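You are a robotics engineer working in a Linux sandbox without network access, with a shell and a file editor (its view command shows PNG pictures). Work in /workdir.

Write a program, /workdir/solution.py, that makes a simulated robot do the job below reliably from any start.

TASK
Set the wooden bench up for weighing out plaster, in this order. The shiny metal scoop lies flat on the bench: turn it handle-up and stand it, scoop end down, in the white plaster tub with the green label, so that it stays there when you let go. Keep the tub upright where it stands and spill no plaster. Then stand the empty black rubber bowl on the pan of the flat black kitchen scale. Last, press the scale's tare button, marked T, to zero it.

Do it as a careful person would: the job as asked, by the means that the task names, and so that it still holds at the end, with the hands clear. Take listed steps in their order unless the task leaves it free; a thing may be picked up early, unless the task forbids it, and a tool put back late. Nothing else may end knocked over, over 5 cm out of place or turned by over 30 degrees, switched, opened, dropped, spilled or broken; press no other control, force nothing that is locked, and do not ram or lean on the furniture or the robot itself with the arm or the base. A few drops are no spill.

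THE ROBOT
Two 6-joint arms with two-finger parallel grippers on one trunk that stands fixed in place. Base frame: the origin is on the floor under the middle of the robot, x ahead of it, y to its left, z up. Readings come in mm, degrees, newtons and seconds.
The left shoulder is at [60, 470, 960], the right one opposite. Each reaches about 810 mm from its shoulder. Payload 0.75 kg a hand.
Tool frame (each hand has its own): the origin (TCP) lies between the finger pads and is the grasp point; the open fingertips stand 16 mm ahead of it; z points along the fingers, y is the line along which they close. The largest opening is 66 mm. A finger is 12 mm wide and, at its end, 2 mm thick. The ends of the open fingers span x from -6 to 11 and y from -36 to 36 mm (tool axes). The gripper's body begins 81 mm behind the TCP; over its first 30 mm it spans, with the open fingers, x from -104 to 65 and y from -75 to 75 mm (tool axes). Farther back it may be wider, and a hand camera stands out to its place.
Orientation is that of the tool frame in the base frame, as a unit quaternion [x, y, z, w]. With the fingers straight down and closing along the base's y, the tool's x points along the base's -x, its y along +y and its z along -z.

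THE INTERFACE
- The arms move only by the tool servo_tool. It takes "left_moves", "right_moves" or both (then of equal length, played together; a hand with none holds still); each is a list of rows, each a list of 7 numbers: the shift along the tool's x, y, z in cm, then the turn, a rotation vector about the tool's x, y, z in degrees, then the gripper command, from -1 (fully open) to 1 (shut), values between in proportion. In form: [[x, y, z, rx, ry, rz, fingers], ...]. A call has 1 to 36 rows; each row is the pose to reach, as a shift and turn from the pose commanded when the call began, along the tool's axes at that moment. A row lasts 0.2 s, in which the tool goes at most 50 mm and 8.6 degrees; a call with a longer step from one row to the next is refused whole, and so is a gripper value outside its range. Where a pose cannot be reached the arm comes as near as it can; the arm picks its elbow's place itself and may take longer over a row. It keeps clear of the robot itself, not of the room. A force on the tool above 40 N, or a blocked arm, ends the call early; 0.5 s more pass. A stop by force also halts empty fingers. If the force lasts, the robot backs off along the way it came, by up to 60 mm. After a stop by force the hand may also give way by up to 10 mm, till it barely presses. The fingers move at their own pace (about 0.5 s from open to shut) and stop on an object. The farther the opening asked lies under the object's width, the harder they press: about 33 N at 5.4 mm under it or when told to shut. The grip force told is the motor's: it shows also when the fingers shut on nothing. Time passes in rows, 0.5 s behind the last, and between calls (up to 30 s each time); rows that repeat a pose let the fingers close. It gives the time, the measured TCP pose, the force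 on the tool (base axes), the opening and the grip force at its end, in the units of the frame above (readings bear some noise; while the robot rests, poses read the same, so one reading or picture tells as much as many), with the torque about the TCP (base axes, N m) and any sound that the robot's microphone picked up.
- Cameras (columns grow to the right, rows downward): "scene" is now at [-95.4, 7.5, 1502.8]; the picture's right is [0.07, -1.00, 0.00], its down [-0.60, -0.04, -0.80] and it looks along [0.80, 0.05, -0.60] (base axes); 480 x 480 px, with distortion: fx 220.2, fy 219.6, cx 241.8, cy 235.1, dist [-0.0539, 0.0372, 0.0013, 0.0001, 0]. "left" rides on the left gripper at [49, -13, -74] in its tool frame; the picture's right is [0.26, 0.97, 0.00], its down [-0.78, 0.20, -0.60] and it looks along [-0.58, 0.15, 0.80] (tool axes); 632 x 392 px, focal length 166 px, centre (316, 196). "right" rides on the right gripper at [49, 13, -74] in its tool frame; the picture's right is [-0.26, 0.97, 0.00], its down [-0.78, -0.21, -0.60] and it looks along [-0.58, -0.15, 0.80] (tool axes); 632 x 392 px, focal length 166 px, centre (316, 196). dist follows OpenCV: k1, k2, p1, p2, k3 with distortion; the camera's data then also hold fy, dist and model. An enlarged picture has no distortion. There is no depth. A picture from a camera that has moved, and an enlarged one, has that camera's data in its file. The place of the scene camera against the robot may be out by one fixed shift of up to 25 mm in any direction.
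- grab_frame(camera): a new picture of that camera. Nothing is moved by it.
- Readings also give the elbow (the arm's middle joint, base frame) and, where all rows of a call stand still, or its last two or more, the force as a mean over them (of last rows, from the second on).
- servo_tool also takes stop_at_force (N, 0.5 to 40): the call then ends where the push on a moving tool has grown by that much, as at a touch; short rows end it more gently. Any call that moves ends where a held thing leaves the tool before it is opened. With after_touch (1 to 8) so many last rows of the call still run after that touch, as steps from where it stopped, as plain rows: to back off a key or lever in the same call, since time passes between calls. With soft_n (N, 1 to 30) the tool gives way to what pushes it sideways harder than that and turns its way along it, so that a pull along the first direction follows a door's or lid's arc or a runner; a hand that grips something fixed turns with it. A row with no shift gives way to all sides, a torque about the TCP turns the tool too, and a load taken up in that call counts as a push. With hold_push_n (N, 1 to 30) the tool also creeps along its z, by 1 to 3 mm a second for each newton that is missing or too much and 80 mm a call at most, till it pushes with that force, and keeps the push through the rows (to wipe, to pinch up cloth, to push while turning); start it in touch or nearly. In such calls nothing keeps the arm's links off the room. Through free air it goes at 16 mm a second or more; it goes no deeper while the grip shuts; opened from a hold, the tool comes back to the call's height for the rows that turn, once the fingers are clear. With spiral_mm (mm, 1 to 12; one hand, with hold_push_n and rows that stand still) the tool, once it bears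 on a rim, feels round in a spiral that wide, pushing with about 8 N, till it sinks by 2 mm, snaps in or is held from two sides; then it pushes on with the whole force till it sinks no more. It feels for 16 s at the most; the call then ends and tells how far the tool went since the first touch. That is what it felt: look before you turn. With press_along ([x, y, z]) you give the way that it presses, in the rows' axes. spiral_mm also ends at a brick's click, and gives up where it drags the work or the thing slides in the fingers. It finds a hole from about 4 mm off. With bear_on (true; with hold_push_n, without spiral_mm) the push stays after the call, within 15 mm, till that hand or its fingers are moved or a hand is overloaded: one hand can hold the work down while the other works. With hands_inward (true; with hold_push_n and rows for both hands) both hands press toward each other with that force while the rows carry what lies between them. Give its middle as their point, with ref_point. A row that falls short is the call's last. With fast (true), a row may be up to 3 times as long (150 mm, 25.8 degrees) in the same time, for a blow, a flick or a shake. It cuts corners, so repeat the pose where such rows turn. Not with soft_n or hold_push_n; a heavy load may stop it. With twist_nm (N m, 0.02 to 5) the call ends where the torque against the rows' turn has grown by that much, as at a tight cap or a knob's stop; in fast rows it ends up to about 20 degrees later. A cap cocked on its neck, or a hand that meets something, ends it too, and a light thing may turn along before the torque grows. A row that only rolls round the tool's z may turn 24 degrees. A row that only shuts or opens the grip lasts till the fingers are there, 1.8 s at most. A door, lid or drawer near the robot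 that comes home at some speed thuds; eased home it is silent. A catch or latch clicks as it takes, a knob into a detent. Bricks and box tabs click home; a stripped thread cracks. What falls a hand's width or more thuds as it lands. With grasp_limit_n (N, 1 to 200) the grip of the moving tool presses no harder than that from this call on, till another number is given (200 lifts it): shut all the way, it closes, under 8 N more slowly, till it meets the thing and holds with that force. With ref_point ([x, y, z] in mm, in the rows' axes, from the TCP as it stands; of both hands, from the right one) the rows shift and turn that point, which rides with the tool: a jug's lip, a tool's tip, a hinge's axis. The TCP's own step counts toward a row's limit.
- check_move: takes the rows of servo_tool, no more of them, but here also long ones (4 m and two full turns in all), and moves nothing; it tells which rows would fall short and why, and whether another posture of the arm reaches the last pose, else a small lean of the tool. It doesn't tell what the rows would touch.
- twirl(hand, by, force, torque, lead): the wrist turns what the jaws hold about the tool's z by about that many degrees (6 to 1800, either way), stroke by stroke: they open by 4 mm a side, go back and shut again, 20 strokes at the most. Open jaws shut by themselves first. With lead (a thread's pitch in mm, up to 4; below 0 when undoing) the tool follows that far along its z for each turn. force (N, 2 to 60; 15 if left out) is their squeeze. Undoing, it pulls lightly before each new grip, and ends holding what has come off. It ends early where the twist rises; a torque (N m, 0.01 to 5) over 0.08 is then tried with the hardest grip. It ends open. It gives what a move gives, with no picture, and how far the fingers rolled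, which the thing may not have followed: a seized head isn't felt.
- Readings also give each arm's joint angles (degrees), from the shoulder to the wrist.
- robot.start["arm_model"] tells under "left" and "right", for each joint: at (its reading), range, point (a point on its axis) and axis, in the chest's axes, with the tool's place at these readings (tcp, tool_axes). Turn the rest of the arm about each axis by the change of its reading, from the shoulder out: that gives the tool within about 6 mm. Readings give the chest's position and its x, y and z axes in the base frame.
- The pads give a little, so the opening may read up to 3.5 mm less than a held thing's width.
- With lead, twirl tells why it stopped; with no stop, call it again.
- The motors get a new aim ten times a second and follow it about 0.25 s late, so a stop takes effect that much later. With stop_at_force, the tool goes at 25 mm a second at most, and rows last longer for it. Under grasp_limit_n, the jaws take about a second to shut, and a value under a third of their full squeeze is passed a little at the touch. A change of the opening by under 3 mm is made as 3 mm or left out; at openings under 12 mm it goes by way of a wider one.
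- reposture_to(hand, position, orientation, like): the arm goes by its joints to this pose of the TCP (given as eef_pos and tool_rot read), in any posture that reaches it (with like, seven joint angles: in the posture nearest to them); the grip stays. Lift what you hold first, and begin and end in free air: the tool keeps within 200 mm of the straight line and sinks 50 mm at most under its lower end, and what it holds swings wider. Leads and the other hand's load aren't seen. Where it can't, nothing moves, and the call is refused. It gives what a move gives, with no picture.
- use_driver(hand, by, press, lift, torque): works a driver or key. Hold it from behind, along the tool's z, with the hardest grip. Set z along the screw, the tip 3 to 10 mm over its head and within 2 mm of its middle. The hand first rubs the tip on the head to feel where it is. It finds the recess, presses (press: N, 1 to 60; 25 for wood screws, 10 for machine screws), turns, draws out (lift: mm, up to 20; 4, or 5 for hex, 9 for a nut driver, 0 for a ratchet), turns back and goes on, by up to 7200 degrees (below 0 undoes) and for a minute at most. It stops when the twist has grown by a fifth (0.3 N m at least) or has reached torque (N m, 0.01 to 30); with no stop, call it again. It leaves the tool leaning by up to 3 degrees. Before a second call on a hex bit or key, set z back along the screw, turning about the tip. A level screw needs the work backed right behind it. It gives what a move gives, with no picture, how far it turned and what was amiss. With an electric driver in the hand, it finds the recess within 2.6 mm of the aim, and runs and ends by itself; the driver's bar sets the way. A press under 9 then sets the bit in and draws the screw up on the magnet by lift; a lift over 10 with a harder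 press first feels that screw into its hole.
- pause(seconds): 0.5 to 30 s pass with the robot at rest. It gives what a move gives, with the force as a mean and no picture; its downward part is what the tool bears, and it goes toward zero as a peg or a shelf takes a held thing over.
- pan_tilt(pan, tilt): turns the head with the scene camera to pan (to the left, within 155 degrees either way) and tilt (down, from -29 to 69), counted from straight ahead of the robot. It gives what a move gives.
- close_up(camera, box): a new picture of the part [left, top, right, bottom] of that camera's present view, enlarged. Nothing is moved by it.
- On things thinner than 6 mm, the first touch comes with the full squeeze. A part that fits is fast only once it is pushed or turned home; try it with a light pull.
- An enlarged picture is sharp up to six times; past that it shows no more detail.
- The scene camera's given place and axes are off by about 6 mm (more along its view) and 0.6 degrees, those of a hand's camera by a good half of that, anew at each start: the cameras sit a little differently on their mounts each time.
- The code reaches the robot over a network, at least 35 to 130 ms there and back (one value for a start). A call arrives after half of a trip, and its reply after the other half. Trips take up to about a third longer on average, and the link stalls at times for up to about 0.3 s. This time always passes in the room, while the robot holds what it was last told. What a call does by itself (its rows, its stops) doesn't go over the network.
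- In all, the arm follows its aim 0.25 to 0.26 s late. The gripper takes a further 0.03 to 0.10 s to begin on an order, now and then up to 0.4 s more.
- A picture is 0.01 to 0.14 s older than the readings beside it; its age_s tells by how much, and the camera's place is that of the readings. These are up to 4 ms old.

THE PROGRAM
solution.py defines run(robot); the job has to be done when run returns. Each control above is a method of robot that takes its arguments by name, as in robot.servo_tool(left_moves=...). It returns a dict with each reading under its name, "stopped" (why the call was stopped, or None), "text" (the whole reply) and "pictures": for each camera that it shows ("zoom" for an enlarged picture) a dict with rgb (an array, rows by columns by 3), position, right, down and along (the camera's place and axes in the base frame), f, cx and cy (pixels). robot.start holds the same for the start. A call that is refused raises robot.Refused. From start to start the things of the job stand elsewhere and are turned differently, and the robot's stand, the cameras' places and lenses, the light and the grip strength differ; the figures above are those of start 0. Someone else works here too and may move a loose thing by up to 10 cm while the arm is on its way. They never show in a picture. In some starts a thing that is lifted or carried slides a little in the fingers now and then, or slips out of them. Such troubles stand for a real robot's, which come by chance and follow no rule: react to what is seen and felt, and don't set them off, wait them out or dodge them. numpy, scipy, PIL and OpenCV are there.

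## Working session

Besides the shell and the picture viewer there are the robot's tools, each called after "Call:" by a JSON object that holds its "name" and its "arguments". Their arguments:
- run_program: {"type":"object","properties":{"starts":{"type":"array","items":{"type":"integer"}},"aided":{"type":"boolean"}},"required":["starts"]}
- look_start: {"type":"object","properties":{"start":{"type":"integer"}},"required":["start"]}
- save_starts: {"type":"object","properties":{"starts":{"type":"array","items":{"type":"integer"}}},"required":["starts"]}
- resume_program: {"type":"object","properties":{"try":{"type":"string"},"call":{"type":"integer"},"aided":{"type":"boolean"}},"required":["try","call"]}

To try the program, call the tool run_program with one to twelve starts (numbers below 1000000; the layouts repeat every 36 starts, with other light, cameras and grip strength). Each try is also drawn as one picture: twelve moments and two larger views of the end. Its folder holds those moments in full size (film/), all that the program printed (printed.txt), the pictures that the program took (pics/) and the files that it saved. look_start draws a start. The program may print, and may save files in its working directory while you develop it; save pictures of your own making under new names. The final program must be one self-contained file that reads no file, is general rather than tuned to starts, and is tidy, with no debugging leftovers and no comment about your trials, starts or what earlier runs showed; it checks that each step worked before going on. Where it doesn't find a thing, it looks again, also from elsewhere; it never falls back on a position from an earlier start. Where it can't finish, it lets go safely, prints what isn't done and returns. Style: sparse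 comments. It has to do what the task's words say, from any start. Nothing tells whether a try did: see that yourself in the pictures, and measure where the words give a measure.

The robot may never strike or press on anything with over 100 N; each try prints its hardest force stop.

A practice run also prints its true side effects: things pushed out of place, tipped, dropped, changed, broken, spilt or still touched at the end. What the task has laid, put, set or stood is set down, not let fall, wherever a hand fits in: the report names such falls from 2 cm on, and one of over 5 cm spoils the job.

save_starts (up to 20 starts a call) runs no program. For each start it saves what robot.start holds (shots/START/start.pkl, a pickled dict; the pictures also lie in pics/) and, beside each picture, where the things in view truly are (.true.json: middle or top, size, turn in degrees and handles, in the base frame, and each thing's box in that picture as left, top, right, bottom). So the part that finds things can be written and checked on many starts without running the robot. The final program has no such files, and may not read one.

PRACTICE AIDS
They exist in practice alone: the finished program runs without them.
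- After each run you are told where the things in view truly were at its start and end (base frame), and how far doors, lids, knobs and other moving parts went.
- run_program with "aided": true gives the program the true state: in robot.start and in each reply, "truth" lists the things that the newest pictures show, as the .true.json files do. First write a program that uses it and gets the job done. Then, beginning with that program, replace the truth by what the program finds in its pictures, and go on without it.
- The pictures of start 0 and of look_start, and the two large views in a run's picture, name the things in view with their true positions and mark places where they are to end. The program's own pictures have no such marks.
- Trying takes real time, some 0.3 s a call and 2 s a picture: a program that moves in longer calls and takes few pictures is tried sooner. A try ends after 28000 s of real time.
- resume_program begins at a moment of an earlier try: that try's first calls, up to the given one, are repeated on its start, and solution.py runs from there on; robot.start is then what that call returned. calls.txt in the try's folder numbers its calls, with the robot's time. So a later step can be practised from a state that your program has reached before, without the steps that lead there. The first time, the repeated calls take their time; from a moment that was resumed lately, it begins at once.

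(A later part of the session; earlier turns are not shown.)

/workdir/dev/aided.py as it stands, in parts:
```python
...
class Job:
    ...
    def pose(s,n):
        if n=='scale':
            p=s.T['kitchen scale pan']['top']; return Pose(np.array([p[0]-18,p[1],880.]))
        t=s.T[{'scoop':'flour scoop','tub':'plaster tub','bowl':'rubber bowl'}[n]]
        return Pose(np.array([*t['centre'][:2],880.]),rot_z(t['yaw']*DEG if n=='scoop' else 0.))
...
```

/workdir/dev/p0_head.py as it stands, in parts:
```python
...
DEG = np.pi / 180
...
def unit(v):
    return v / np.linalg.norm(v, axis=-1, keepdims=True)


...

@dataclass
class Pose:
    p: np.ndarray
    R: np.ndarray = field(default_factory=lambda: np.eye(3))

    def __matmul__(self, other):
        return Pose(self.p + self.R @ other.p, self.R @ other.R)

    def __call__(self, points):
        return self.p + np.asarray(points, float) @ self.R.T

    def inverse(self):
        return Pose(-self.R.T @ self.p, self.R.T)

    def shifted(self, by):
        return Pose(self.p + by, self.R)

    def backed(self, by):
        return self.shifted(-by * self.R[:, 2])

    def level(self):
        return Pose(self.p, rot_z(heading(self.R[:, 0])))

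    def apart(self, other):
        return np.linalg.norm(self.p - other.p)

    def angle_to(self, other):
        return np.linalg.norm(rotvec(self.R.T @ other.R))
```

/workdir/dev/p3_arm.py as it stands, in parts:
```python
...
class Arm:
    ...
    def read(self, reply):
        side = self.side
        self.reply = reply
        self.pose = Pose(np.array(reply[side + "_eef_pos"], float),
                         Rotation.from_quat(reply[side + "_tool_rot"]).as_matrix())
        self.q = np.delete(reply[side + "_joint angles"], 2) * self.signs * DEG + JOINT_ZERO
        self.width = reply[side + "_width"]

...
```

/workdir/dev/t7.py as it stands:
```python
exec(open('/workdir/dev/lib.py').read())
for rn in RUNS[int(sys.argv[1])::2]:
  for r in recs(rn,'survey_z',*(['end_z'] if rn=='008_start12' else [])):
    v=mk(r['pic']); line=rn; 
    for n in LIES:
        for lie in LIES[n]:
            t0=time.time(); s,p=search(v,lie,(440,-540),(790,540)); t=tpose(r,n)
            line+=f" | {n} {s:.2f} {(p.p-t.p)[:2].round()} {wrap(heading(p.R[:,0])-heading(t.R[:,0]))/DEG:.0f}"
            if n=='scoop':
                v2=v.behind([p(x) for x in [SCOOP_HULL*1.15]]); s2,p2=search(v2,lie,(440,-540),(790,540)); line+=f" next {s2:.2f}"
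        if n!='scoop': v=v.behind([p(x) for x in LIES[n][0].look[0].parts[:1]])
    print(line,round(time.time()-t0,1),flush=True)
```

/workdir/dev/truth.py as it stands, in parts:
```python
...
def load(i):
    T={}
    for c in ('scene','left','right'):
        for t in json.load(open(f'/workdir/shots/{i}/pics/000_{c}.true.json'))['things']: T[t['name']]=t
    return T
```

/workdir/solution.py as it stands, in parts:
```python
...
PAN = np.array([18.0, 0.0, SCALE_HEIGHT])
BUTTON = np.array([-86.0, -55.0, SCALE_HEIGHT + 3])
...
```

View /workdir/m.png

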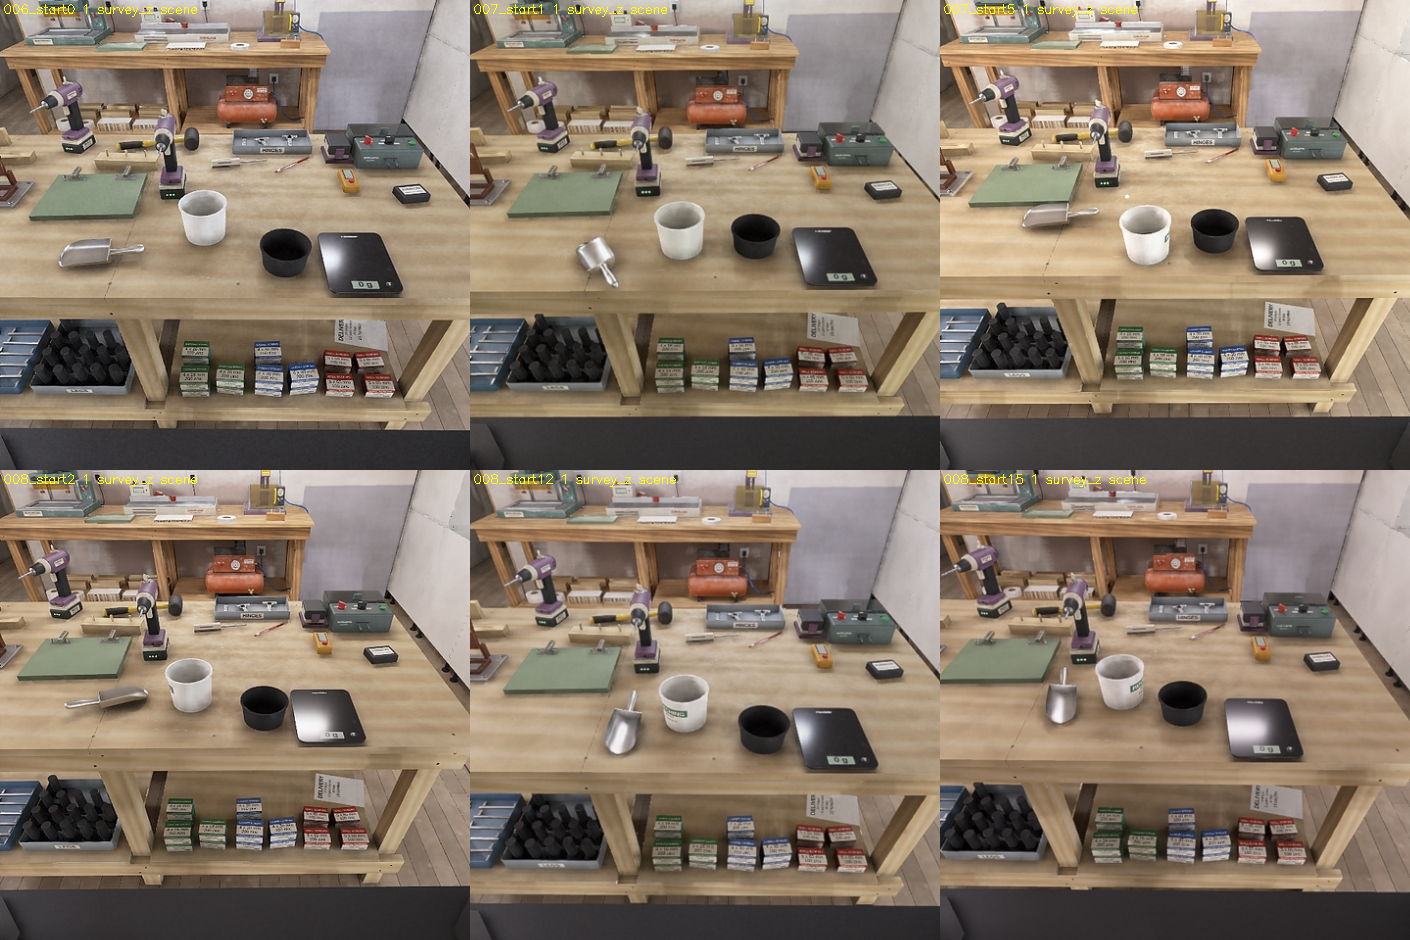

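```bash
cd /workdir/dev && export OMP_NUM_THREADS=1 OPENBLAS_NUM_THREADS=1 && cp p2_vision.py p2_old.py && python - <<'E'
s=open('p2_vision.py').read()
a=s.index('@dataclass\nclass View'); b=s.index('def fit(')
new='''@dataclass
class View:
    """One picture, in which things are found by the contrast across their outlines."""
    picture: dict
    camera: Pose
    clear: np.ndarray
    before: "View" = None
    maps: dict = field(default_factory=dict)

    def behind(self, parts):
        """The view with whatever these convex parts cover left out."""
        clear = self.clear.copy()
        for part in parts:
            cv2.fillConvexPoly(clear, cv2.convexHull(self.project(part).astype(np.int32)), 0)
        return replace(self, clear=clear, maps={})

    def aligned(self, seen, pose):
        """The view with its camera moved so that what was seen lies at the pose."""
        return replace(self, camera=pose @ seen.inverse() @ self.camera)

    def project(self, points):
        local = (points - self.camera.p) @ self.camera.R
        xy = local[..., :2] / np.maximum(local[..., 2:], 5)
        if "dist" in self.picture:
            k1, k2 = self.picture["dist"][:2]
            r2 = np.minimum((xy ** 2).sum(-1, keepdims=True), 3)
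            xy = xy * (1 + k1 * r2 + k2 * r2 ** 2)
        return xy * self.picture["f"] + [self.picture["cx"], self.picture["cy"]]

    def box(self, points):
        size, uv = np.array(self.clear.shape[::-1]), self.project(points)
        low = np.clip(uv.min(0), 0, size - 20)
        return [int(v) for v in (*low, *np.clip(uv.max(0), low + 20, size))]

    def tones(self, points, blur):
        """Greyness, lightness, newness and visibility at these points, smoothed over blur mm."""
        if not self.maps:
            tones = tone_map(self.picture["rgb"])
            change = np.zeros_like(tones)
            if self.before is not None:
                change = cv2.GaussianBlur(tones - tone_map(self.before.picture["rgb"]), None, 0.8)
                change -= np.median(change, axis=(0, 1))
            self.maps["sharp"] = np.dstack([tones[..., :2], 2 * np.tanh((change ** 2).sum(-1)), self.clear])
        depth = (points.reshape(-1, 3)[::7].mean(0) - self.camera.p) @ self.camera.R[:, 2]
        level = int(np.clip(round(2 * np.log2(blur * self.picture["f"] / max(depth, 60))), -2, 8))
        if level not in self.maps:
            self.maps[level] = cv2.GaussianBlur(self.maps["sharp"], None, 2 ** (level / 2))
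        uv = self.project(points).astype(np.float32).reshape(-1, points.shape[-2], 2)
        return cv2.remap(self.maps[level], uv, None, cv2.INTER_LINEAR).reshape(points.shape[:-1] + (4,))

    def outline(self, shape, pose, count):
        """Points on the outline and their outward directions, in the thing's axes."""
        eye, hulls, loops = pose.inverse()(self.camera.p), [], []
        for part in shape.parts:
            uv = self.project(pose(part)).astype(np.float32)
            order = cv2.convexHull(uv, returnPoints=False)[:, 0]
            corners = part[np.append(order, order[0])]
            lengths = np.linalg.norm(np.diff(unit(corners - eye), axis=0), axis=1)
            hulls.append(uv[order])
            loops.append((corners, np.append(0, np.cumsum(lengths))))
        spacing, points, out = sum(marks[-1] for _, marks in loops) / count, [], []
        for corners, marks in loops:
            at = np.arange(spacing / 2, marks[-1], spacing)
            points.append(np.stack([np.interp(at, marks, column) for column in corners.T], -1))
            out.append(unit(np.cross(np.diff(corners, axis=0)[np.searchsorted(marks, at) - 1], points[-1] - eye)))
        points, out = np.vstack(points), np.vstack(out)
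        beside, free = self.project(pose(points + 1.5 * out)), np.ones(len(points), bool)
        for hull in hulls:
            sides, spokes = np.roll(hull, -1, 0) - hull, beside[:, None] - hull
            free &= (sides[:, 0] * spokes[..., 1] < sides[:, 1] * spokes[..., 0]).any(1)
        return points[free], out[free]

    def contrast(self, look, pose, least, reach=2.5, shifts=np.zeros((1, 3)), turns=np.eye(3), count=150):
        """How well the outline matches, up to 1, with the pose shifted and turned in its own axes.

        The score drops where less than the share `least` of the outline is in sight.
        """
        p, R = pose(shifts)[:, None], (pose.R @ turns).swapaxes(-1, -2)
        score, weight = np.zeros((2, len(shifts)))
        for shape in look:
            points, out = self.outline(shape, pose, count * shape.weight)
            if len(points):
                inside, outside = (self.tones(p + (points + s * reach * out) @ R, 0.6 * reach) for s in (-1, 1))
                step, seen = (inside - outside)[..., :3], (inside[..., 3] * outside[..., 3]) ** 2
                match = (1 - shape.unlike) * np.tanh(step @ [shape.greyer, shape.lighter, shape.newer])
                match += shape.unlike * np.tanh(2 * np.abs(step[..., 1]))
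                score += shape.weight * (seen * match).mean(-1)
                weight += shape.weight * seen.mean(-1)
        return score / np.maximum(weight, least * sum(shape.weight for shape in look))


'''
s=s[:a]+new+s[b:]
s=s.replace('def fit(views, look, pose, spread, coarse=8.0):','def fit(views, look, pose, spread, coarse=8.0, least=0.4):')
s=s.replace('view.contrast(look, now, reach, shifts, turns)','view.contrast(look, now, least, reach, shifts, turns)')
s=s.replace('view.contrast(look, now) for','view.contrast(look, now, least) for')
s=s.replace('def settle(view, lie, near, within, loose=False):','def settle(view, lie, near, within, loose=False, least=0.4):')
s=s.replace('spread, max(6.0, within / 2))','spread, max(6.0, within / 2), least)')
s=s.replace('view.contrast(lie.look, pose, 8.0, grid','view.contrast(lie.look, pose, 0.8, 8.0, grid')
s=s.replace('settle(view, lie, lead, 10.0, loose)','settle(view, lie, lead, 10.0, loose, 0.7)')
open('p2_vision.py','w').write(s)
s=open('lib.py').read()
s=s.replace("list(hidden),before)","np.ones(pic['rgb'].shape[:2],np.float32),before).behind(hidden)")
s=s.replace("P,N,_=v.outline(sh,pose,110*sh.weight)","P,N=v.outline(sh,pose,110*sh.weight); P=P[v.tones(pose(P),1)[...,3]>0.5]")
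open('lib.py','w').write(s)
E
(python t7.py 0 > /tmp/a.txt & python t7.py 1 > /tmp/b.txt; wait; cat /tmp/a.txt /tmp/b.txt)
```

```text
006_start0 | tub 0.79 [-3.  2.] 0 | bowl 0.72 [-6.  1.] 0 | scale 0.74 [-8. -0.] -0 | scoop 0.51 [-1.  3.] 5 next 0.36 | scoop 0.38 [15. 11.] -3 next 0.33 2.2
007_start5 | tub 0.75 [19. 28.] 0 | bowl 0.78 [21. 26.] 0 | scale 0.69 [20. 25.] 1 | scoop 0.54 [24. 34.] 6 next 0.27 | scoop 0.43 [46. 40.] -1 next 0.32 2.2
008_start2 | tub 0.74 [ 8. 18.] 0 | bowl 0.77 [10. 18.] 0 | scale 0.55 [12. 20.] 1 | scoop 0.44 [ 7. 17.] -3 next 0.34 | scoop 0.35 [22. 22.] -9 next 0.33 2.2
008_start4 | tub 0.59 [ 10. -13.] 0 | bowl 0.78 [  7. -17.] 0 | scale 0.64 [  6. -20.] 0 | scoop 0.52 [ 4. -8.] -2 next 0.31 | scoop 0.40 [15.  2.] 1 next 0.26 2.2
008_start12 | tub 0.63 [-25. -13.] 0 | bowl 0.60 [-25. -10.] 0 | scale 0.65 [-25.  -5.] 1 | scoop 0.44 [-26. -14.] 1 next 0.34 | scoop 0.33 [-28. -10.] 0 next 0.27 2.1
008_start12 | tub 0.67 [-24. -13.] 0 | bowl 0.66 [-27. -11.] 0 | scale 0.66 [-25.  -5.] 1 | scoop 0.38 [-35. -11.] 2 next 0.36 | scoop 0.45 [-26. -11.] 2 next 0.27 2.1
007_start1 | tub 0.73 [ 20. -13.] 0 | bowl 0.78 [ 22. -15.] 0 | scale 0.72 [ 22. -17.] 1 | scoop 0.49 [ 14. -14.] -1 next 0.30 | scoop 0.43 [37. -2.] -2 next 0.28 2.1
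007_start7 | tub 0.72 [ -7. -19.] 0 | bowl 0.73 [ -8. -19.] 0 | scale 0.68 [ -8. -16.] 1 | scoop 0.46 [-11. -21.] -1 next 0.30 | scoop 0.34 [ 23. -16.] 4 next 0.26 2.1
008_start3 | tub 0.80 [ 2. 16.] 0 | bowl 0.77 [ 3. 13.] 0 | scale 0.71 [-0. 11.] 0 | scoop 0.45 [ 1. 23.] -2 next 0.31 | scoop 0.36 [15. 34.] -9 next 0.26 2.2
008_start11 | tub 0.56 [ 6. -7.] 0 | bowl 0.82 [ 10. -11.] 0 | scale 0.73 [  5. -16.] 1 | scoop 0.53 [-2. -9.] -2 next 0.28 | scoop 0.36 [ -5. -27.] 3 next 0.31 2.1
008_start15 | tub 0.58 [27. -5.] 0 | bowl 0.74 [ 22. -10.] 0 | scale 0.63 [ 14. -12.] 0 | scoop 0.45 [17. -0.] 2 next 0.30 | scoop 0.36 [42.  8.] 2 next 0.28 2.1
```

```bash
cd /workdir/dev && export OMP_NUM_THREADS=1 OPENBLAS_NUM_THREADS=1 && cat > t8.py <<'E'
exec(open('/workdir/dev/lib.py').read())
ims=[]
for rn in RUNS:
  line=rn
  for r in recs(rn,'s_scale_z','bowl_over_z','end_scale_z'):
    if r['tag']=='bowl_over_z': continue
    v=mk(r['pic']); t=tpose(r,'scale'); b=tpose(r,'bowl'); items=[]
    if r['tag']=='end_scale_z':
        on=b.p[2]>890
        sb,pb=fit([v],BOWL_ON_BLACK,b.shifted(shift+[12,-10,0]),[20,20,0,0,0,0],10)
        v2=v.behind([pb(x*[1.05,1.05,1]) for x in BOWL_PARTS])
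        s,p=settle(v2,LIES['scale'][0],t,20); items.append((BOWL_ON_BLACK,pb,(0,0,255)))
        line+=f" || bowl {sb:.2f} {(pb.p-b.p-(p.p-t.p))[:2]} off {(b.p-t(PAN))}"
    else:
        s,p=settle(v,LIES['scale'][0],t,20); shift=p.p-t.p
    z=shows_zero(v,p)
    line+=f" | {r['tag']} {s:.2f} {(p.p-t.p)[:2]} zero {z}"
    ims.append(draw(v,items+[(SCALE,p,(0,255,0))],rn+f' {z}',1.15,280))
  print(line,flush=True)
sheet(ims,5)
E
python t8.py
```

```text
006_start0 | s_scale_z 0.83 [-7.5 -1.7] zero True || bowl 0.75 [0.6 0.2] off [-10.   1.   0.] | end_scale_z 0.82 [-7.8 -1.8] zero True
007_start1 | s_scale_z 0.83 [ 21.4 -19.2] zero True || bowl 0.77 [1.2 0.7] off [ 9. -4.  0.] | end_scale_z 0.81 [ 21.8 -19.1] zero True
007_start5 | s_scale_z 0.80 [20.1 22.9] zero True || bowl 0.74 [ 1.3 -0.2] off [-1. -2.  0.] | end_scale_z 0.81 [20.2 22.9] zero True
007_start7 | s_scale_z 0.77 [ -8.9 -17.8] zero True || bowl 0.76 [ 1.3 -1.9] off [ 17. 197. -18.] | end_scale_z 0.76 [ -9. -18.] zero True
008_start2 | s_scale_z 0.68 [11.2 17.9] zero True || bowl 0.78 [-3.4 -2. ] off [-28. -10.   0.] | end_scale_z 0.78 [11.9 17.1] zero True
008_start3 | s_scale_z 0.81 [-0.4  9.1] zero True || bowl 0.75 [ 2.1 -0.4] off [2. 5. 0.] | end_scale_z 0.80 [-0.2  9.2] zero True
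008_start4 | s_scale_z 0.74 [  5.8 -21.1] zero True || bowl 0.77 [ 3.1 -0.8] off [1. 3. 0.] | end_scale_z 0.77 [  5.1 -21.2] zero True
008_start11 | s_scale_z 0.76 [  4.  -17.1] zero True || bowl 0.72 [3.7 0.2] off [-7.  9.  0.] | end_scale_z 0.79 [  3.1 -17.3] zero True
008_start12 | s_scale_z 0.73 [-26.5  -6.2] zero True || bowl 0.79 [-0.1 -7.2] off [ 80. 185. -18.] | end_scale_z 0.74 [-26.3  -5.7] zero True
008_start15 | s_scale_z 0.75 [ 14.4 -13.9] zero True || bowl 0.70 [3.5 0.2] off [-6.  9.  0.] | end_scale_z 0.81 [ 14.1 -14. ] zero True
```

View /workdir/m.png

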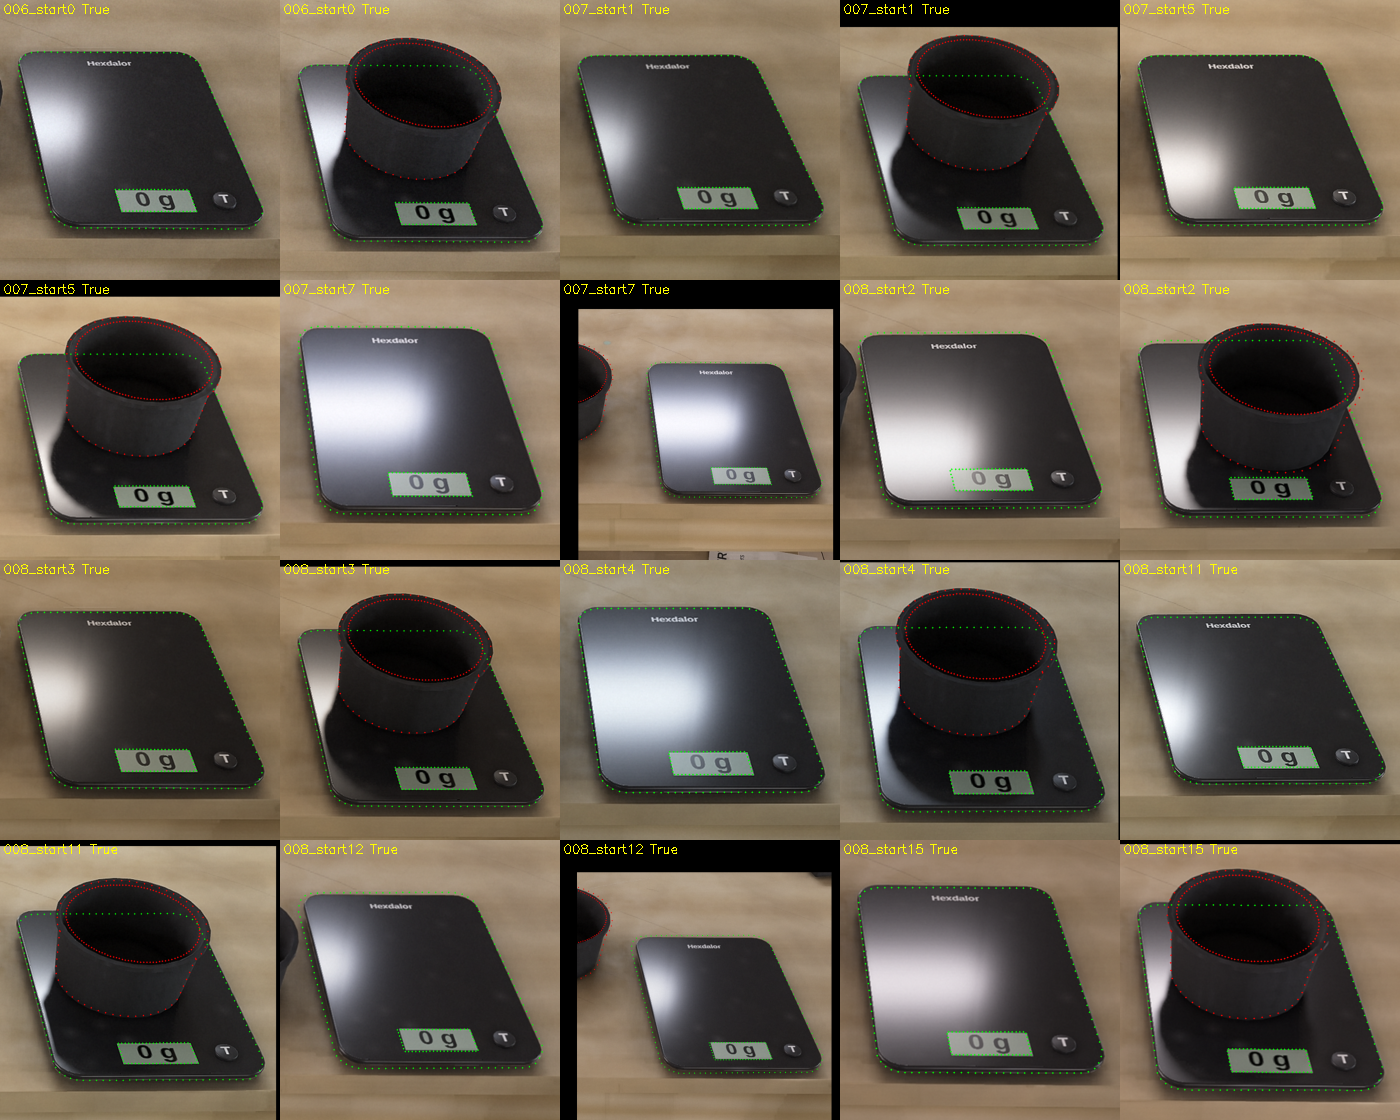

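```bash
cd /workdir/dev && export OMP_NUM_THREADS=1 OPENBLAS_NUM_THREADS=1 && cat > t9.py <<'E'
exec(open('/workdir/dev/lib.py').read())
def fingers_hull(opening):
    return [np.array([(x,s*(opening/2+out),z) for z,xs,t in ((17,(-6,6),3),(-15,(-12,12),18),(-45,(-19,19),33),(-62,(-22,22),40)) for x in xs for out in (-1,t)],float) for s in (-1,1)]
ims=[]
for rn in RUNS:
  if rn in('007_start7','008_start12'): continue
  line=rn
  for r in recs(rn,'tare_look','tare_hover','tare_look_z','tare_hover_z'):
    T,w=tool(r,'right'); t=tpose(r,'scale'); b=tpose(r,'bowl')
    v=mk(r['pic'],[T(f) for f in fingers_hull(w)]+[b(x*[1.25,1.25,1.1]) for x in BOWL_PARTS])
    s,p=settle(v,LIES['scale'][0],t,15,True)
    z=shows_zero(v,p)
    line+=f" | {r['tag'][5:]} {s:.2f} {(T.inverse()(p(BUTTON))-T.inverse()(t(BUTTON)))} {z}"
    img=r['pic']['rgb'][...,::-1].copy(); img[v.clear==0]=img[v.clear==0]*0.6+[80,0,0]
    if rn in RUNS[:3]+RUNS[4:6]: ims.append(draw(v,[(SCALE,p,(0,255,0))],rn+f' {z}',None,250,img))
  print(line,flush=True)
sheet(ims,4)
E
python t9.py
```

```text
006_start0 | look 0.91 [ 5.2 -1.2  2.4] False | look_z 0.92 [ 5.7 -1.6  2.7] False | hover 0.93 [3.6 0.3 1.9] False | hover_z 0.92 [3.6 0.6 2.6] False
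007_start1 | look 0.89 [ 5.6 -3.1  5.8] False | look_z 0.92 [ 5.1 -3.   4.3] False | hover 0.86 [ 3.3 -3.2  5.7] False | hover_z 0.86 [ 3.2 -3.   6.3] False
007_start5 | look 0.92 [ 6.8  4.  -1.2] False | look_z 0.94 [ 7.1  4.1 -1.2] False | hover 0.92 [ 4.7  1.5 -0.4] False | hover_z 0.92 [ 4.5  1.8 -0.2] False
008_start2 | look 0.93 [-5.7 -8.9 14.5] False | look_z 0.94 [-6.  -8.7 11.8] False | hover 0.92 [-6.8 -4.1  9. ] False | hover_z 0.92 [-7.  -4.3  9.3] False
008_start3 | look 0.90 [ 4.5  6.8 -3.3] False | look_z 0.94 [ 4.5  7.2 -3.8] False | hover 0.93 [ 3.7  3.8 -2.6] False | hover_z 0.92 [ 3.5  4.  -3.1] False
008_start4 | look 0.90 [ 1.3  2.  -0.6] False | look_z 0.92 [ 0.8  2.  -0.9] False | hover 0.91 [ 0.5  2.5 -1.4] False | hover_z 0.91 [ 0.4  2.6 -1.5] False
008_start11 | look 0.88 [ 1.4  2.2 -4.6] False | look_z 0.94 [ 1.2  2.2 -5.6] False | hover 0.93 [-0.6  0.2 -5.5] False | hover_z 0.93 [-0.9  0.1 -5.5] False
008_start15 | look 0.90 [-2.2  4.   0.6] False | look_z 0.93 [-2.4  4.1 -0.3] False | hover 0.93 [-1.8  2.3  0.7] False | hover_z 0.95 [-2.   2.4  0.2] False
```

View /workdir/m.png

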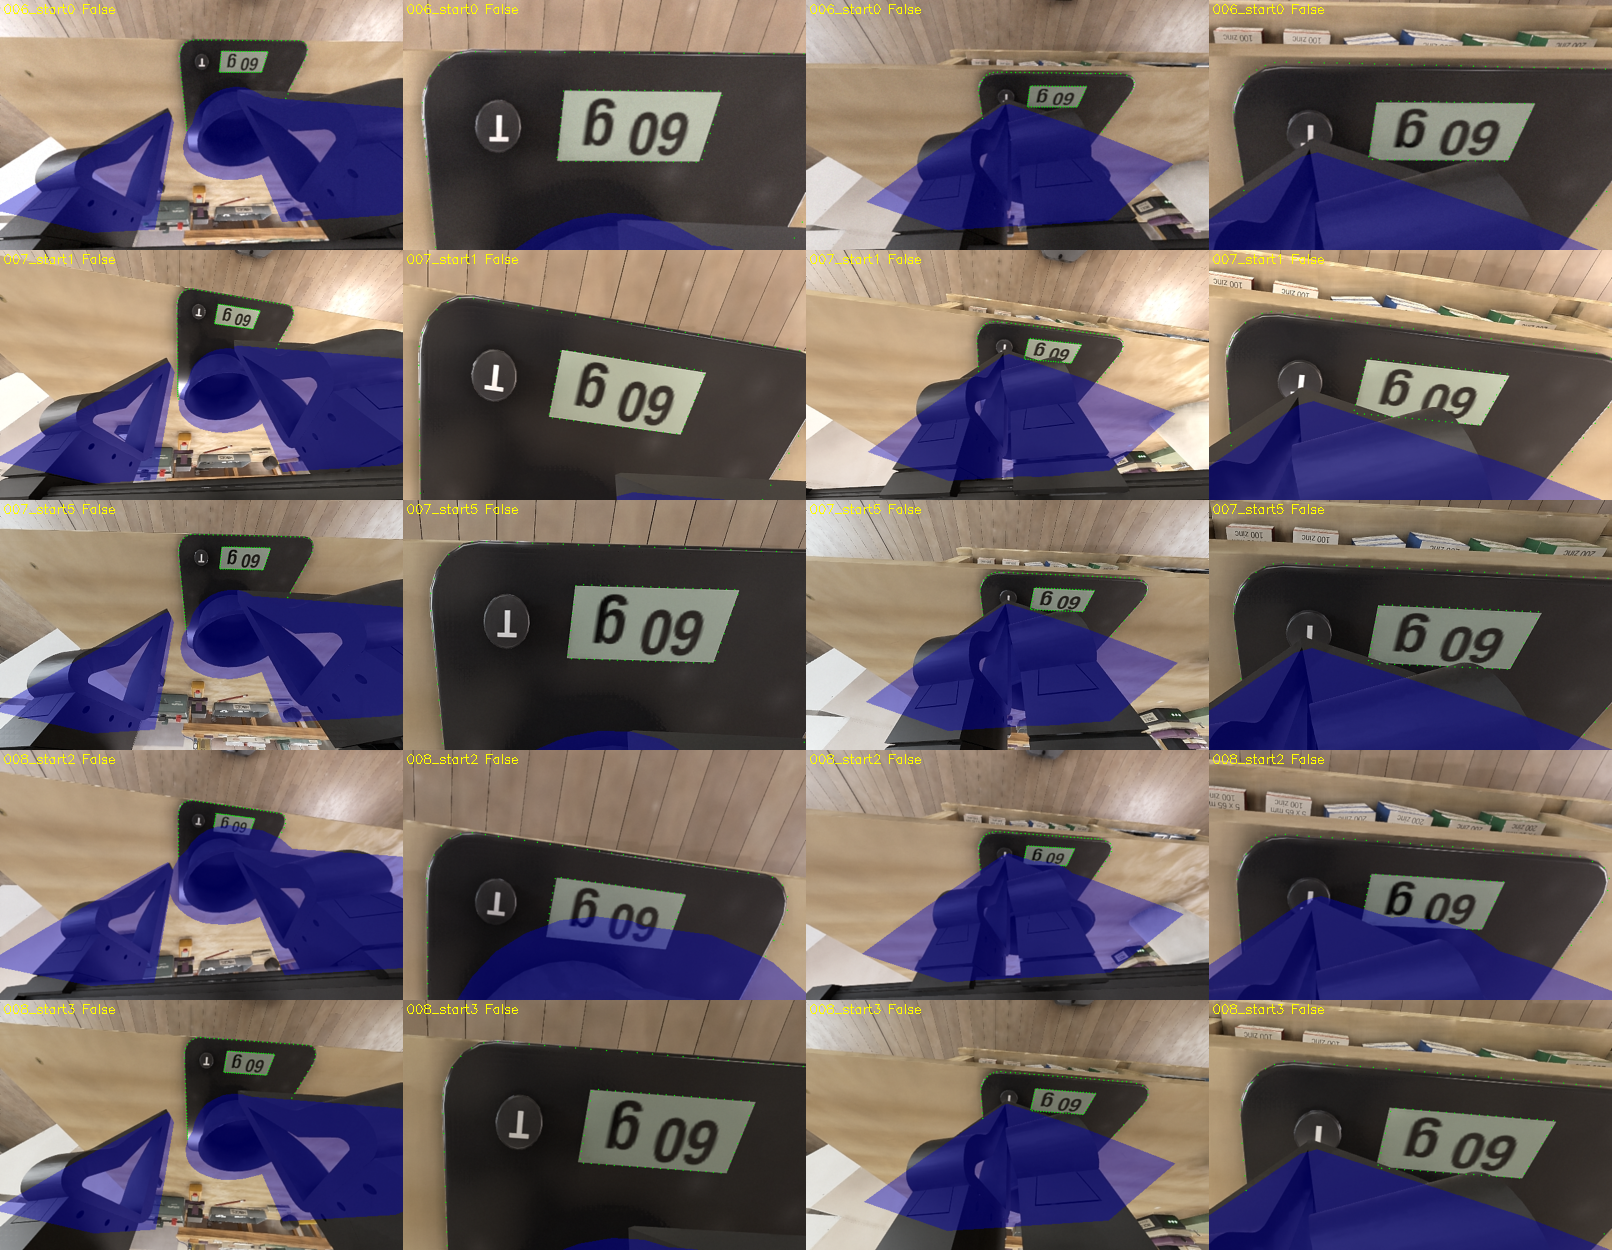

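```bash
cd /workdir/dev && export OMP_NUM_THREADS=1 OPENBLAS_NUM_THREADS=1 && cat >> lib.py <<'E'
def fingers_hull(opening):
    return [np.array([(x,s*(opening/2+out),z) for z,x0,t in ((19,8,3),(-15,16,20),(-32,23,52),(-55,23,52)) for x in (-x0,x0) for out in (-1,t)],float) for s in (-1,1)]
E
cat > t10.py <<'E'
exec(open('/workdir/dev/lib.py').read())
ims=[]
for rn in RUNS:
  line=rn
  for r in recs(rn,'bowl_look','bowl_hover','bowl_shut','bowl_lift:right','bowl_over:right','bowl_set'):
    T,w=tool(r,'right'); t=tpose(r,'bowl'); tub=tpose(r,'tub')
    v=mk(r['pic'],[T(f) for f in fingers_hull(w)])
    look=BOWL_ON_BLACK if r['tag'] in('bowl_set','bowl_over') else BOWL
    s,p=fit([v],look,t,[15,15,6,3,3,0],8,0.3)
    line+=f" | {r['tag'][5:]} {s:.2f} {(p.p-t.p).round()} {np.arccos(p.R[2,2])/DEG:.0f}"
    img=r['pic']['rgb'][...,::-1].copy(); img[v.clear==0]=img[v.clear==0]*0.8+[40,0,0]
    if rn in RUNS[:3]+RUNS[4:5]: ims.append(draw(v,[(look,p,(0,255,0))],rn+r['tag'],None,330,img))
  print(line,flush=True)
sheet([i for k,i in enumerate(ims) if k%6 in (0,1,3)],3)
E
python t10.py
```

```text
006_start0 | look 0.71 [-0. -6. -8.] 2 | hover 0.68 [-1. -4. -7.] 2 | shut 0.62 [-0. -4. -6.] 3 | lift 0.82 [ 1. -2. -5.] 2 | over 0.66 [-2. -2.  0.] 3 | set 0.69 [ 4. -6. -4.] 10
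007_start1 | look 0.77 [ -3.  -6. -14.] 2 | hover 0.74 [ -2.  -4. -13.] 2 | shut 0.64 [-2. -3. -9.] 3 | lift 0.77 [-0. -5. -9.] 2 | over 0.69 [-18. -12.  -3.] 1 | set 0.80 [-4. -4. -9.] 0
007_start5 | look 0.69 [-8. -4. -7.] 4 | hover 0.72 [-5. -5. -6.] 4 | shut 0.37 [  7.  -3. -21.] 2 | lift 0.58 [  7.  -2. -17.] 4 | over 0.72 [  9.   2. -14.] 2 | set 0.78 [-3.  1. -1.] 2
007_start7 | look 0.87 [1. 0. 1.] 1 | hover 0.85 [2. 0. 1.] 1 | shut 0.87 [-0. -2.  3.] 0 | lift 0.87 [ 0. -1.  3.] 1 | over 0.97 [14.  2.  3.] 1 | set 0.96 [19.  4.  3.] 1
008_start2 | look 0.79 [  8.   6. -10.] 4 | hover 0.77 [ 7.  8. -8.] 4 | shut 0.55 [-9. -4.  5.] 8 | lift 0.76 [ 6. 12. -6.] 1 | over 0.67 [-14.  -1.  -2.] 5 | set 0.77 [12.  4. -0.] 3
008_start3 | look 0.64 [-8.  4.  0.] 2 | hover 0.67 [-7.  3.  1.] 1 | shut 0.41 [-3. -0. -4.] 2 | lift 0.59 [-1.  1. -7.] 1 | over 0.69 [-1.  2.  4.] 3 | set 0.75 [-6.  4.  4.] 1
008_start4 | look 0.77 [-1.  1. -0.] 0 | hover 0.73 [-2.  1.  1.] 0 | shut 0.51 [-1.  2. -0.] 10 | lift 0.79 [ 2.  3. -1.] 20 | over 0.76 [ 1.  4. -1.] 3 | set 0.72 [-3. -1.  3.] 1
008_start11 | look 0.82 [-3.  4. -3.] 3 | hover 0.78 [-2.  2. -3.] 2 | shut 0.56 [-1. -4. -3.] 1 | lift 0.61 [-1. -3. -2.] 1 | over 0.47 [  8. -10.  -2.] 2 | set 0.76 [  3. -10.   2.] 1
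008_start12 | look 0.71 [-11.  -6.  -3.] 5 | hover 0.77 [ -5. -15.  -9.] 4 | shut 0.75 [ -1. -15.  -7.] 3 | lift 0.71 [ -5. -12.  -6.] 4 | over 0.00 [-0.  0. -0.] 0 | set 0.94 [ 17. -11.   4.] 5
008_start15 | look 0.84 [ 7. -1.  0.] 2 | hover 0.83 [ 7. -0.  1.] 2 | shut 0.50 [ 9.  4. -1.] 4 | lift 0.57 [8. 2. 1.] 4 | over 0.55 [-5.  3.  1.] 10 | set 0.86 [7. 2. 6.] 1
```

View /workdir/m.png

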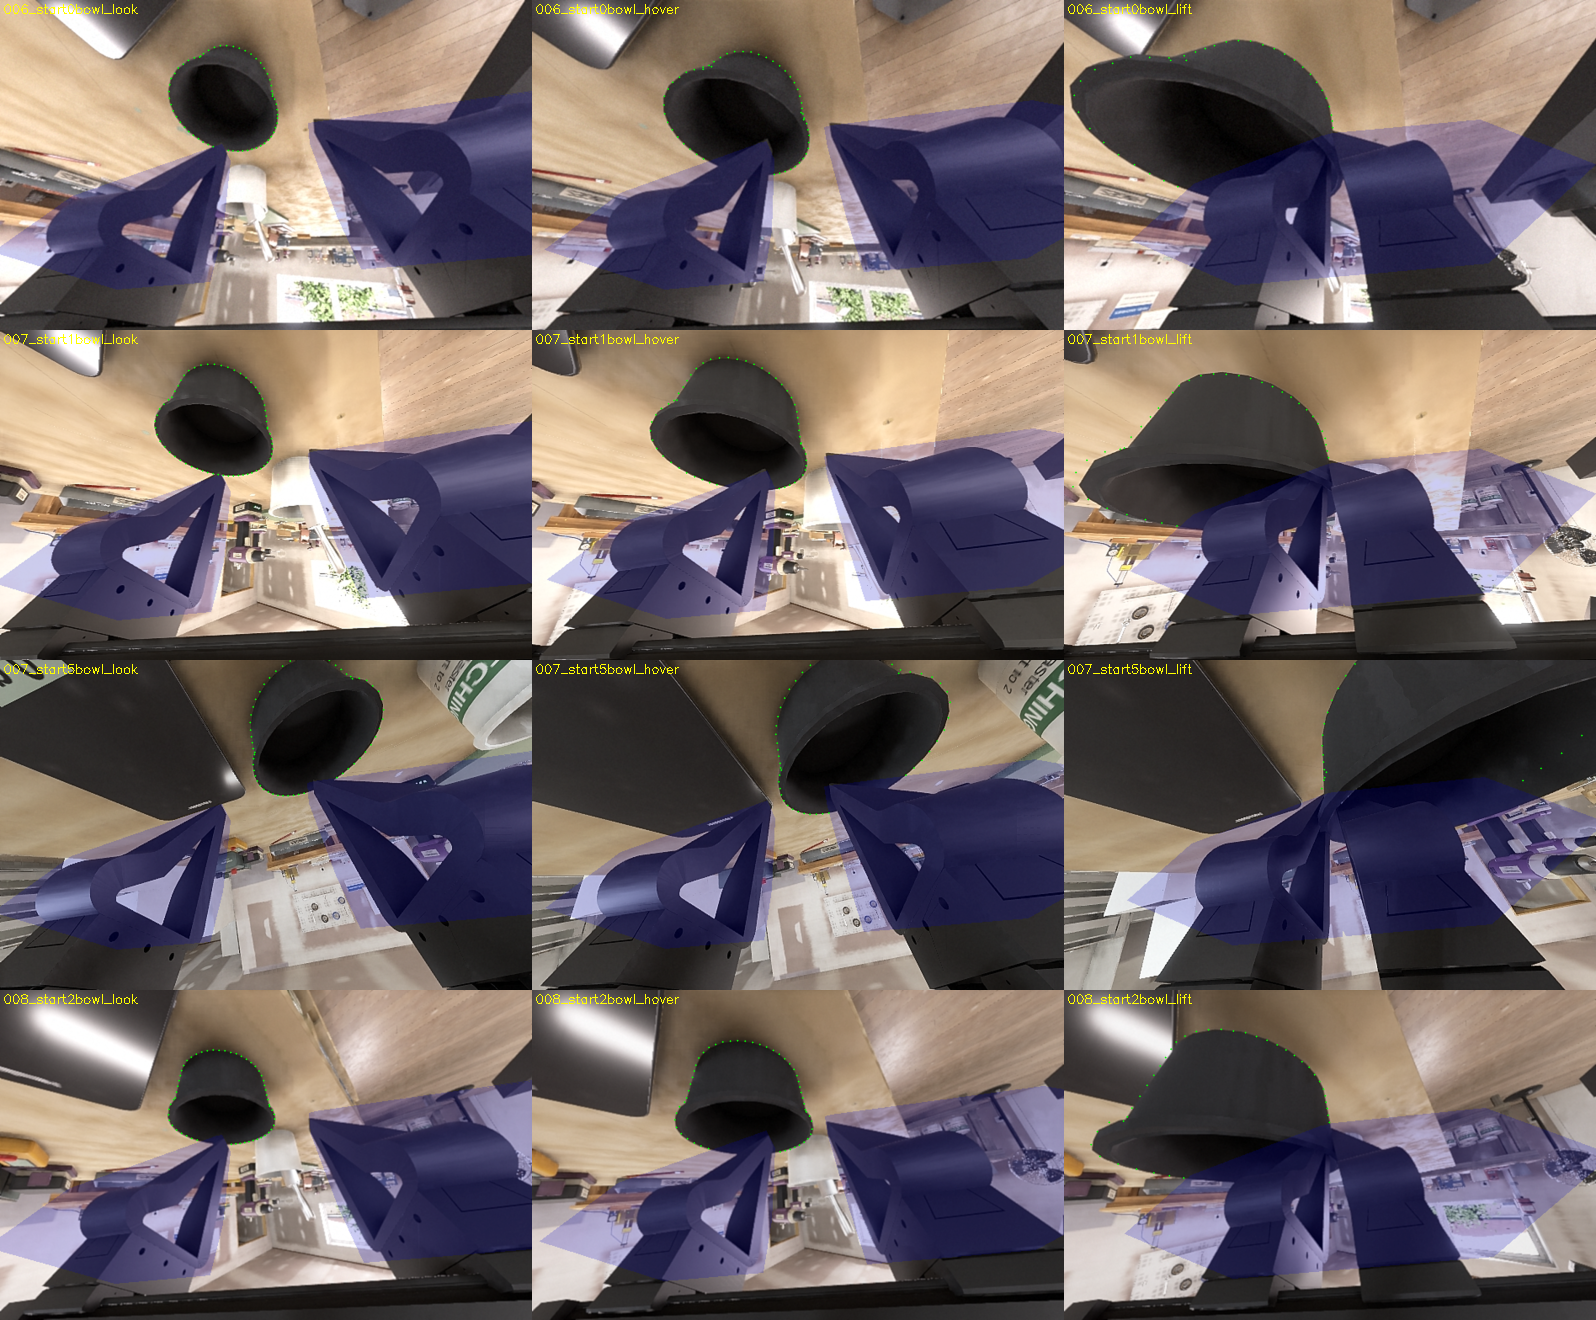

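```bash
cd /workdir/dev && export OMP_NUM_THREADS=1 OPENBLAS_NUM_THREADS=1 && ls ../runs/008_start2 ../runs/008_start2/pics | head -30; head -c 1500 ../runs/008_start2/calls.txt; grep -h NOTE ../runs/*/printed.txt | cut -c1-260 | sed 's/[0-9.]\+/N/g' | sort | uniq -c | sort -rn | head -20; cat truth.py; python - <<'E'
import json
for t in json.load(open('/workdir/shots/0/pics/000_scene.true.json')) if isinstance(json.load(open('/workdir/shots/0/pics/000_scene.true.json')),list) else json.load(open('/workdir/shots/0/pics/000_scene.true.json')).items(): print(str(t)[:330])
E
```

```text
../runs/008_start2:
calls.txt
film
film.png
pics
printed.txt
rec.pkl
solution.py

../runs/008_start2/pics:
000_left.json
000_left.png
000_right.json
000_right.png
000_scene.json
000_scene.png
004_scene.json
004_scene.png
005_zoom.json
005_zoom.png
006_zoom.json
006_zoom.png
007_zoom.json
007_zoom.png
008_zoom.json
008_zoom.png
009_zoom.json
009_zoom.png
013_left.json
013_left.png
1 0.9 s reposture_to
2 3.7 s reposture_to
3 5.0 s pan_tilt
4 5.1 s grab_frame
5 5.2 s close_up
6 5.4 s close_up
7 5.5 s close_up
8 5.7 s close_up
9 5.8 s close_up
10 12.3 s servo_tool
11 14.1 s servo_tool
12 14.3 s grab_frame
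13 14.4 s close_up
14 15.9 s servo_tool
15 16.0 s grab_frame
16 16.1 s close_up
17 17.6 s servo_tool
18 17.7 s grab_frame
19 19.3 s servo_tool
20 19.5 s grab_frame
21 21.5 s servo_tool
22 21.6 s grab_frame
23 21.7 s close_up
24 28.0 s servo_tool
25 33.2 s servo_tool
26 39.5 s servo_tool
27 43.1 s servo_tool
28 43.2 s grab_frame
29 43.4 s close_up
30 43.5 s grab_frame
31 43.6 s close_up
32 45.5 s servo_tool
33 46.7 s servo_tool
34 46.8 s grab_frame
35 47.0 s close_up
36 47.1 s grab_frame
37 47.3 s close_up
38 49.4 s servo_tool
39 50.8 s servo_tool
40 52.2 s servo_tool
41 53.6 s servo_tool
42 55.2 s servo_tool
43 56.5 s servo_tool
44 57.7 s servo_tool
45 58.9 s servo_tool
46 60.1 s servo_tool
47 61.4 s servo_tool
48 61.5 s grab_frame
49 61.6 s close_up
50 61.8 s grab_frame
51 63.2 s servo_tool
52 63.4 s grab_frame
53 64.8 s servo_tool
54 67.2 s servo_tool
55 67.3 s grab_frame
56 67.5 s close_up
57 67.6 s grab_frame
58 73.9 s servo_tool
59 75.9 s servo_tool
60 76.0 s close_up
61 79.7 s servo_tool
62 79.8 s grab_frame
63 80.0 s close_up
64 81.4 s servo_tool
65 81.5 s grab_frame
66 83.2 s servo_tool
67 83.3 s grab_frame
68 84.8 s servo_tool
69 84.9 s grab_frame
70 86.8 s servo_tool
71 86.9 s grab_frame
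72 87.0 s close_up
73 90.1 s servo_tool
74 91.1 s servo_t      6    NOTE servo_tool ['heard: click']
import json,pickle,numpy as np
def load(i):
    T={}
    for c in ('scene','left','right'):
        for t in json.load(open(f'/workdir/shots/{i}/pics/000_{c}.true.json'))['things']: T[t['name']]=t
    return T
('time_s', 0.0)
('things', [{'name': 'flour scoop', 'centre': [579.0, 360.0, 901.0], 'size': [219.0, 75.0, 41.0], 'yaw': -84.0, 'tilt': 0, 'foot_top_z': [880.0, 921.0], 'handles': [[587.0, 295.0, 905.0]], 'box': [142, 242, 184, 259]}, {'name': 'plaster tub', 'centre': [688.0, 108.0, 930.0], 'size': [120.0, 117.0, 100.0], 'yaw': 95.0, 'tilt': 0,
```

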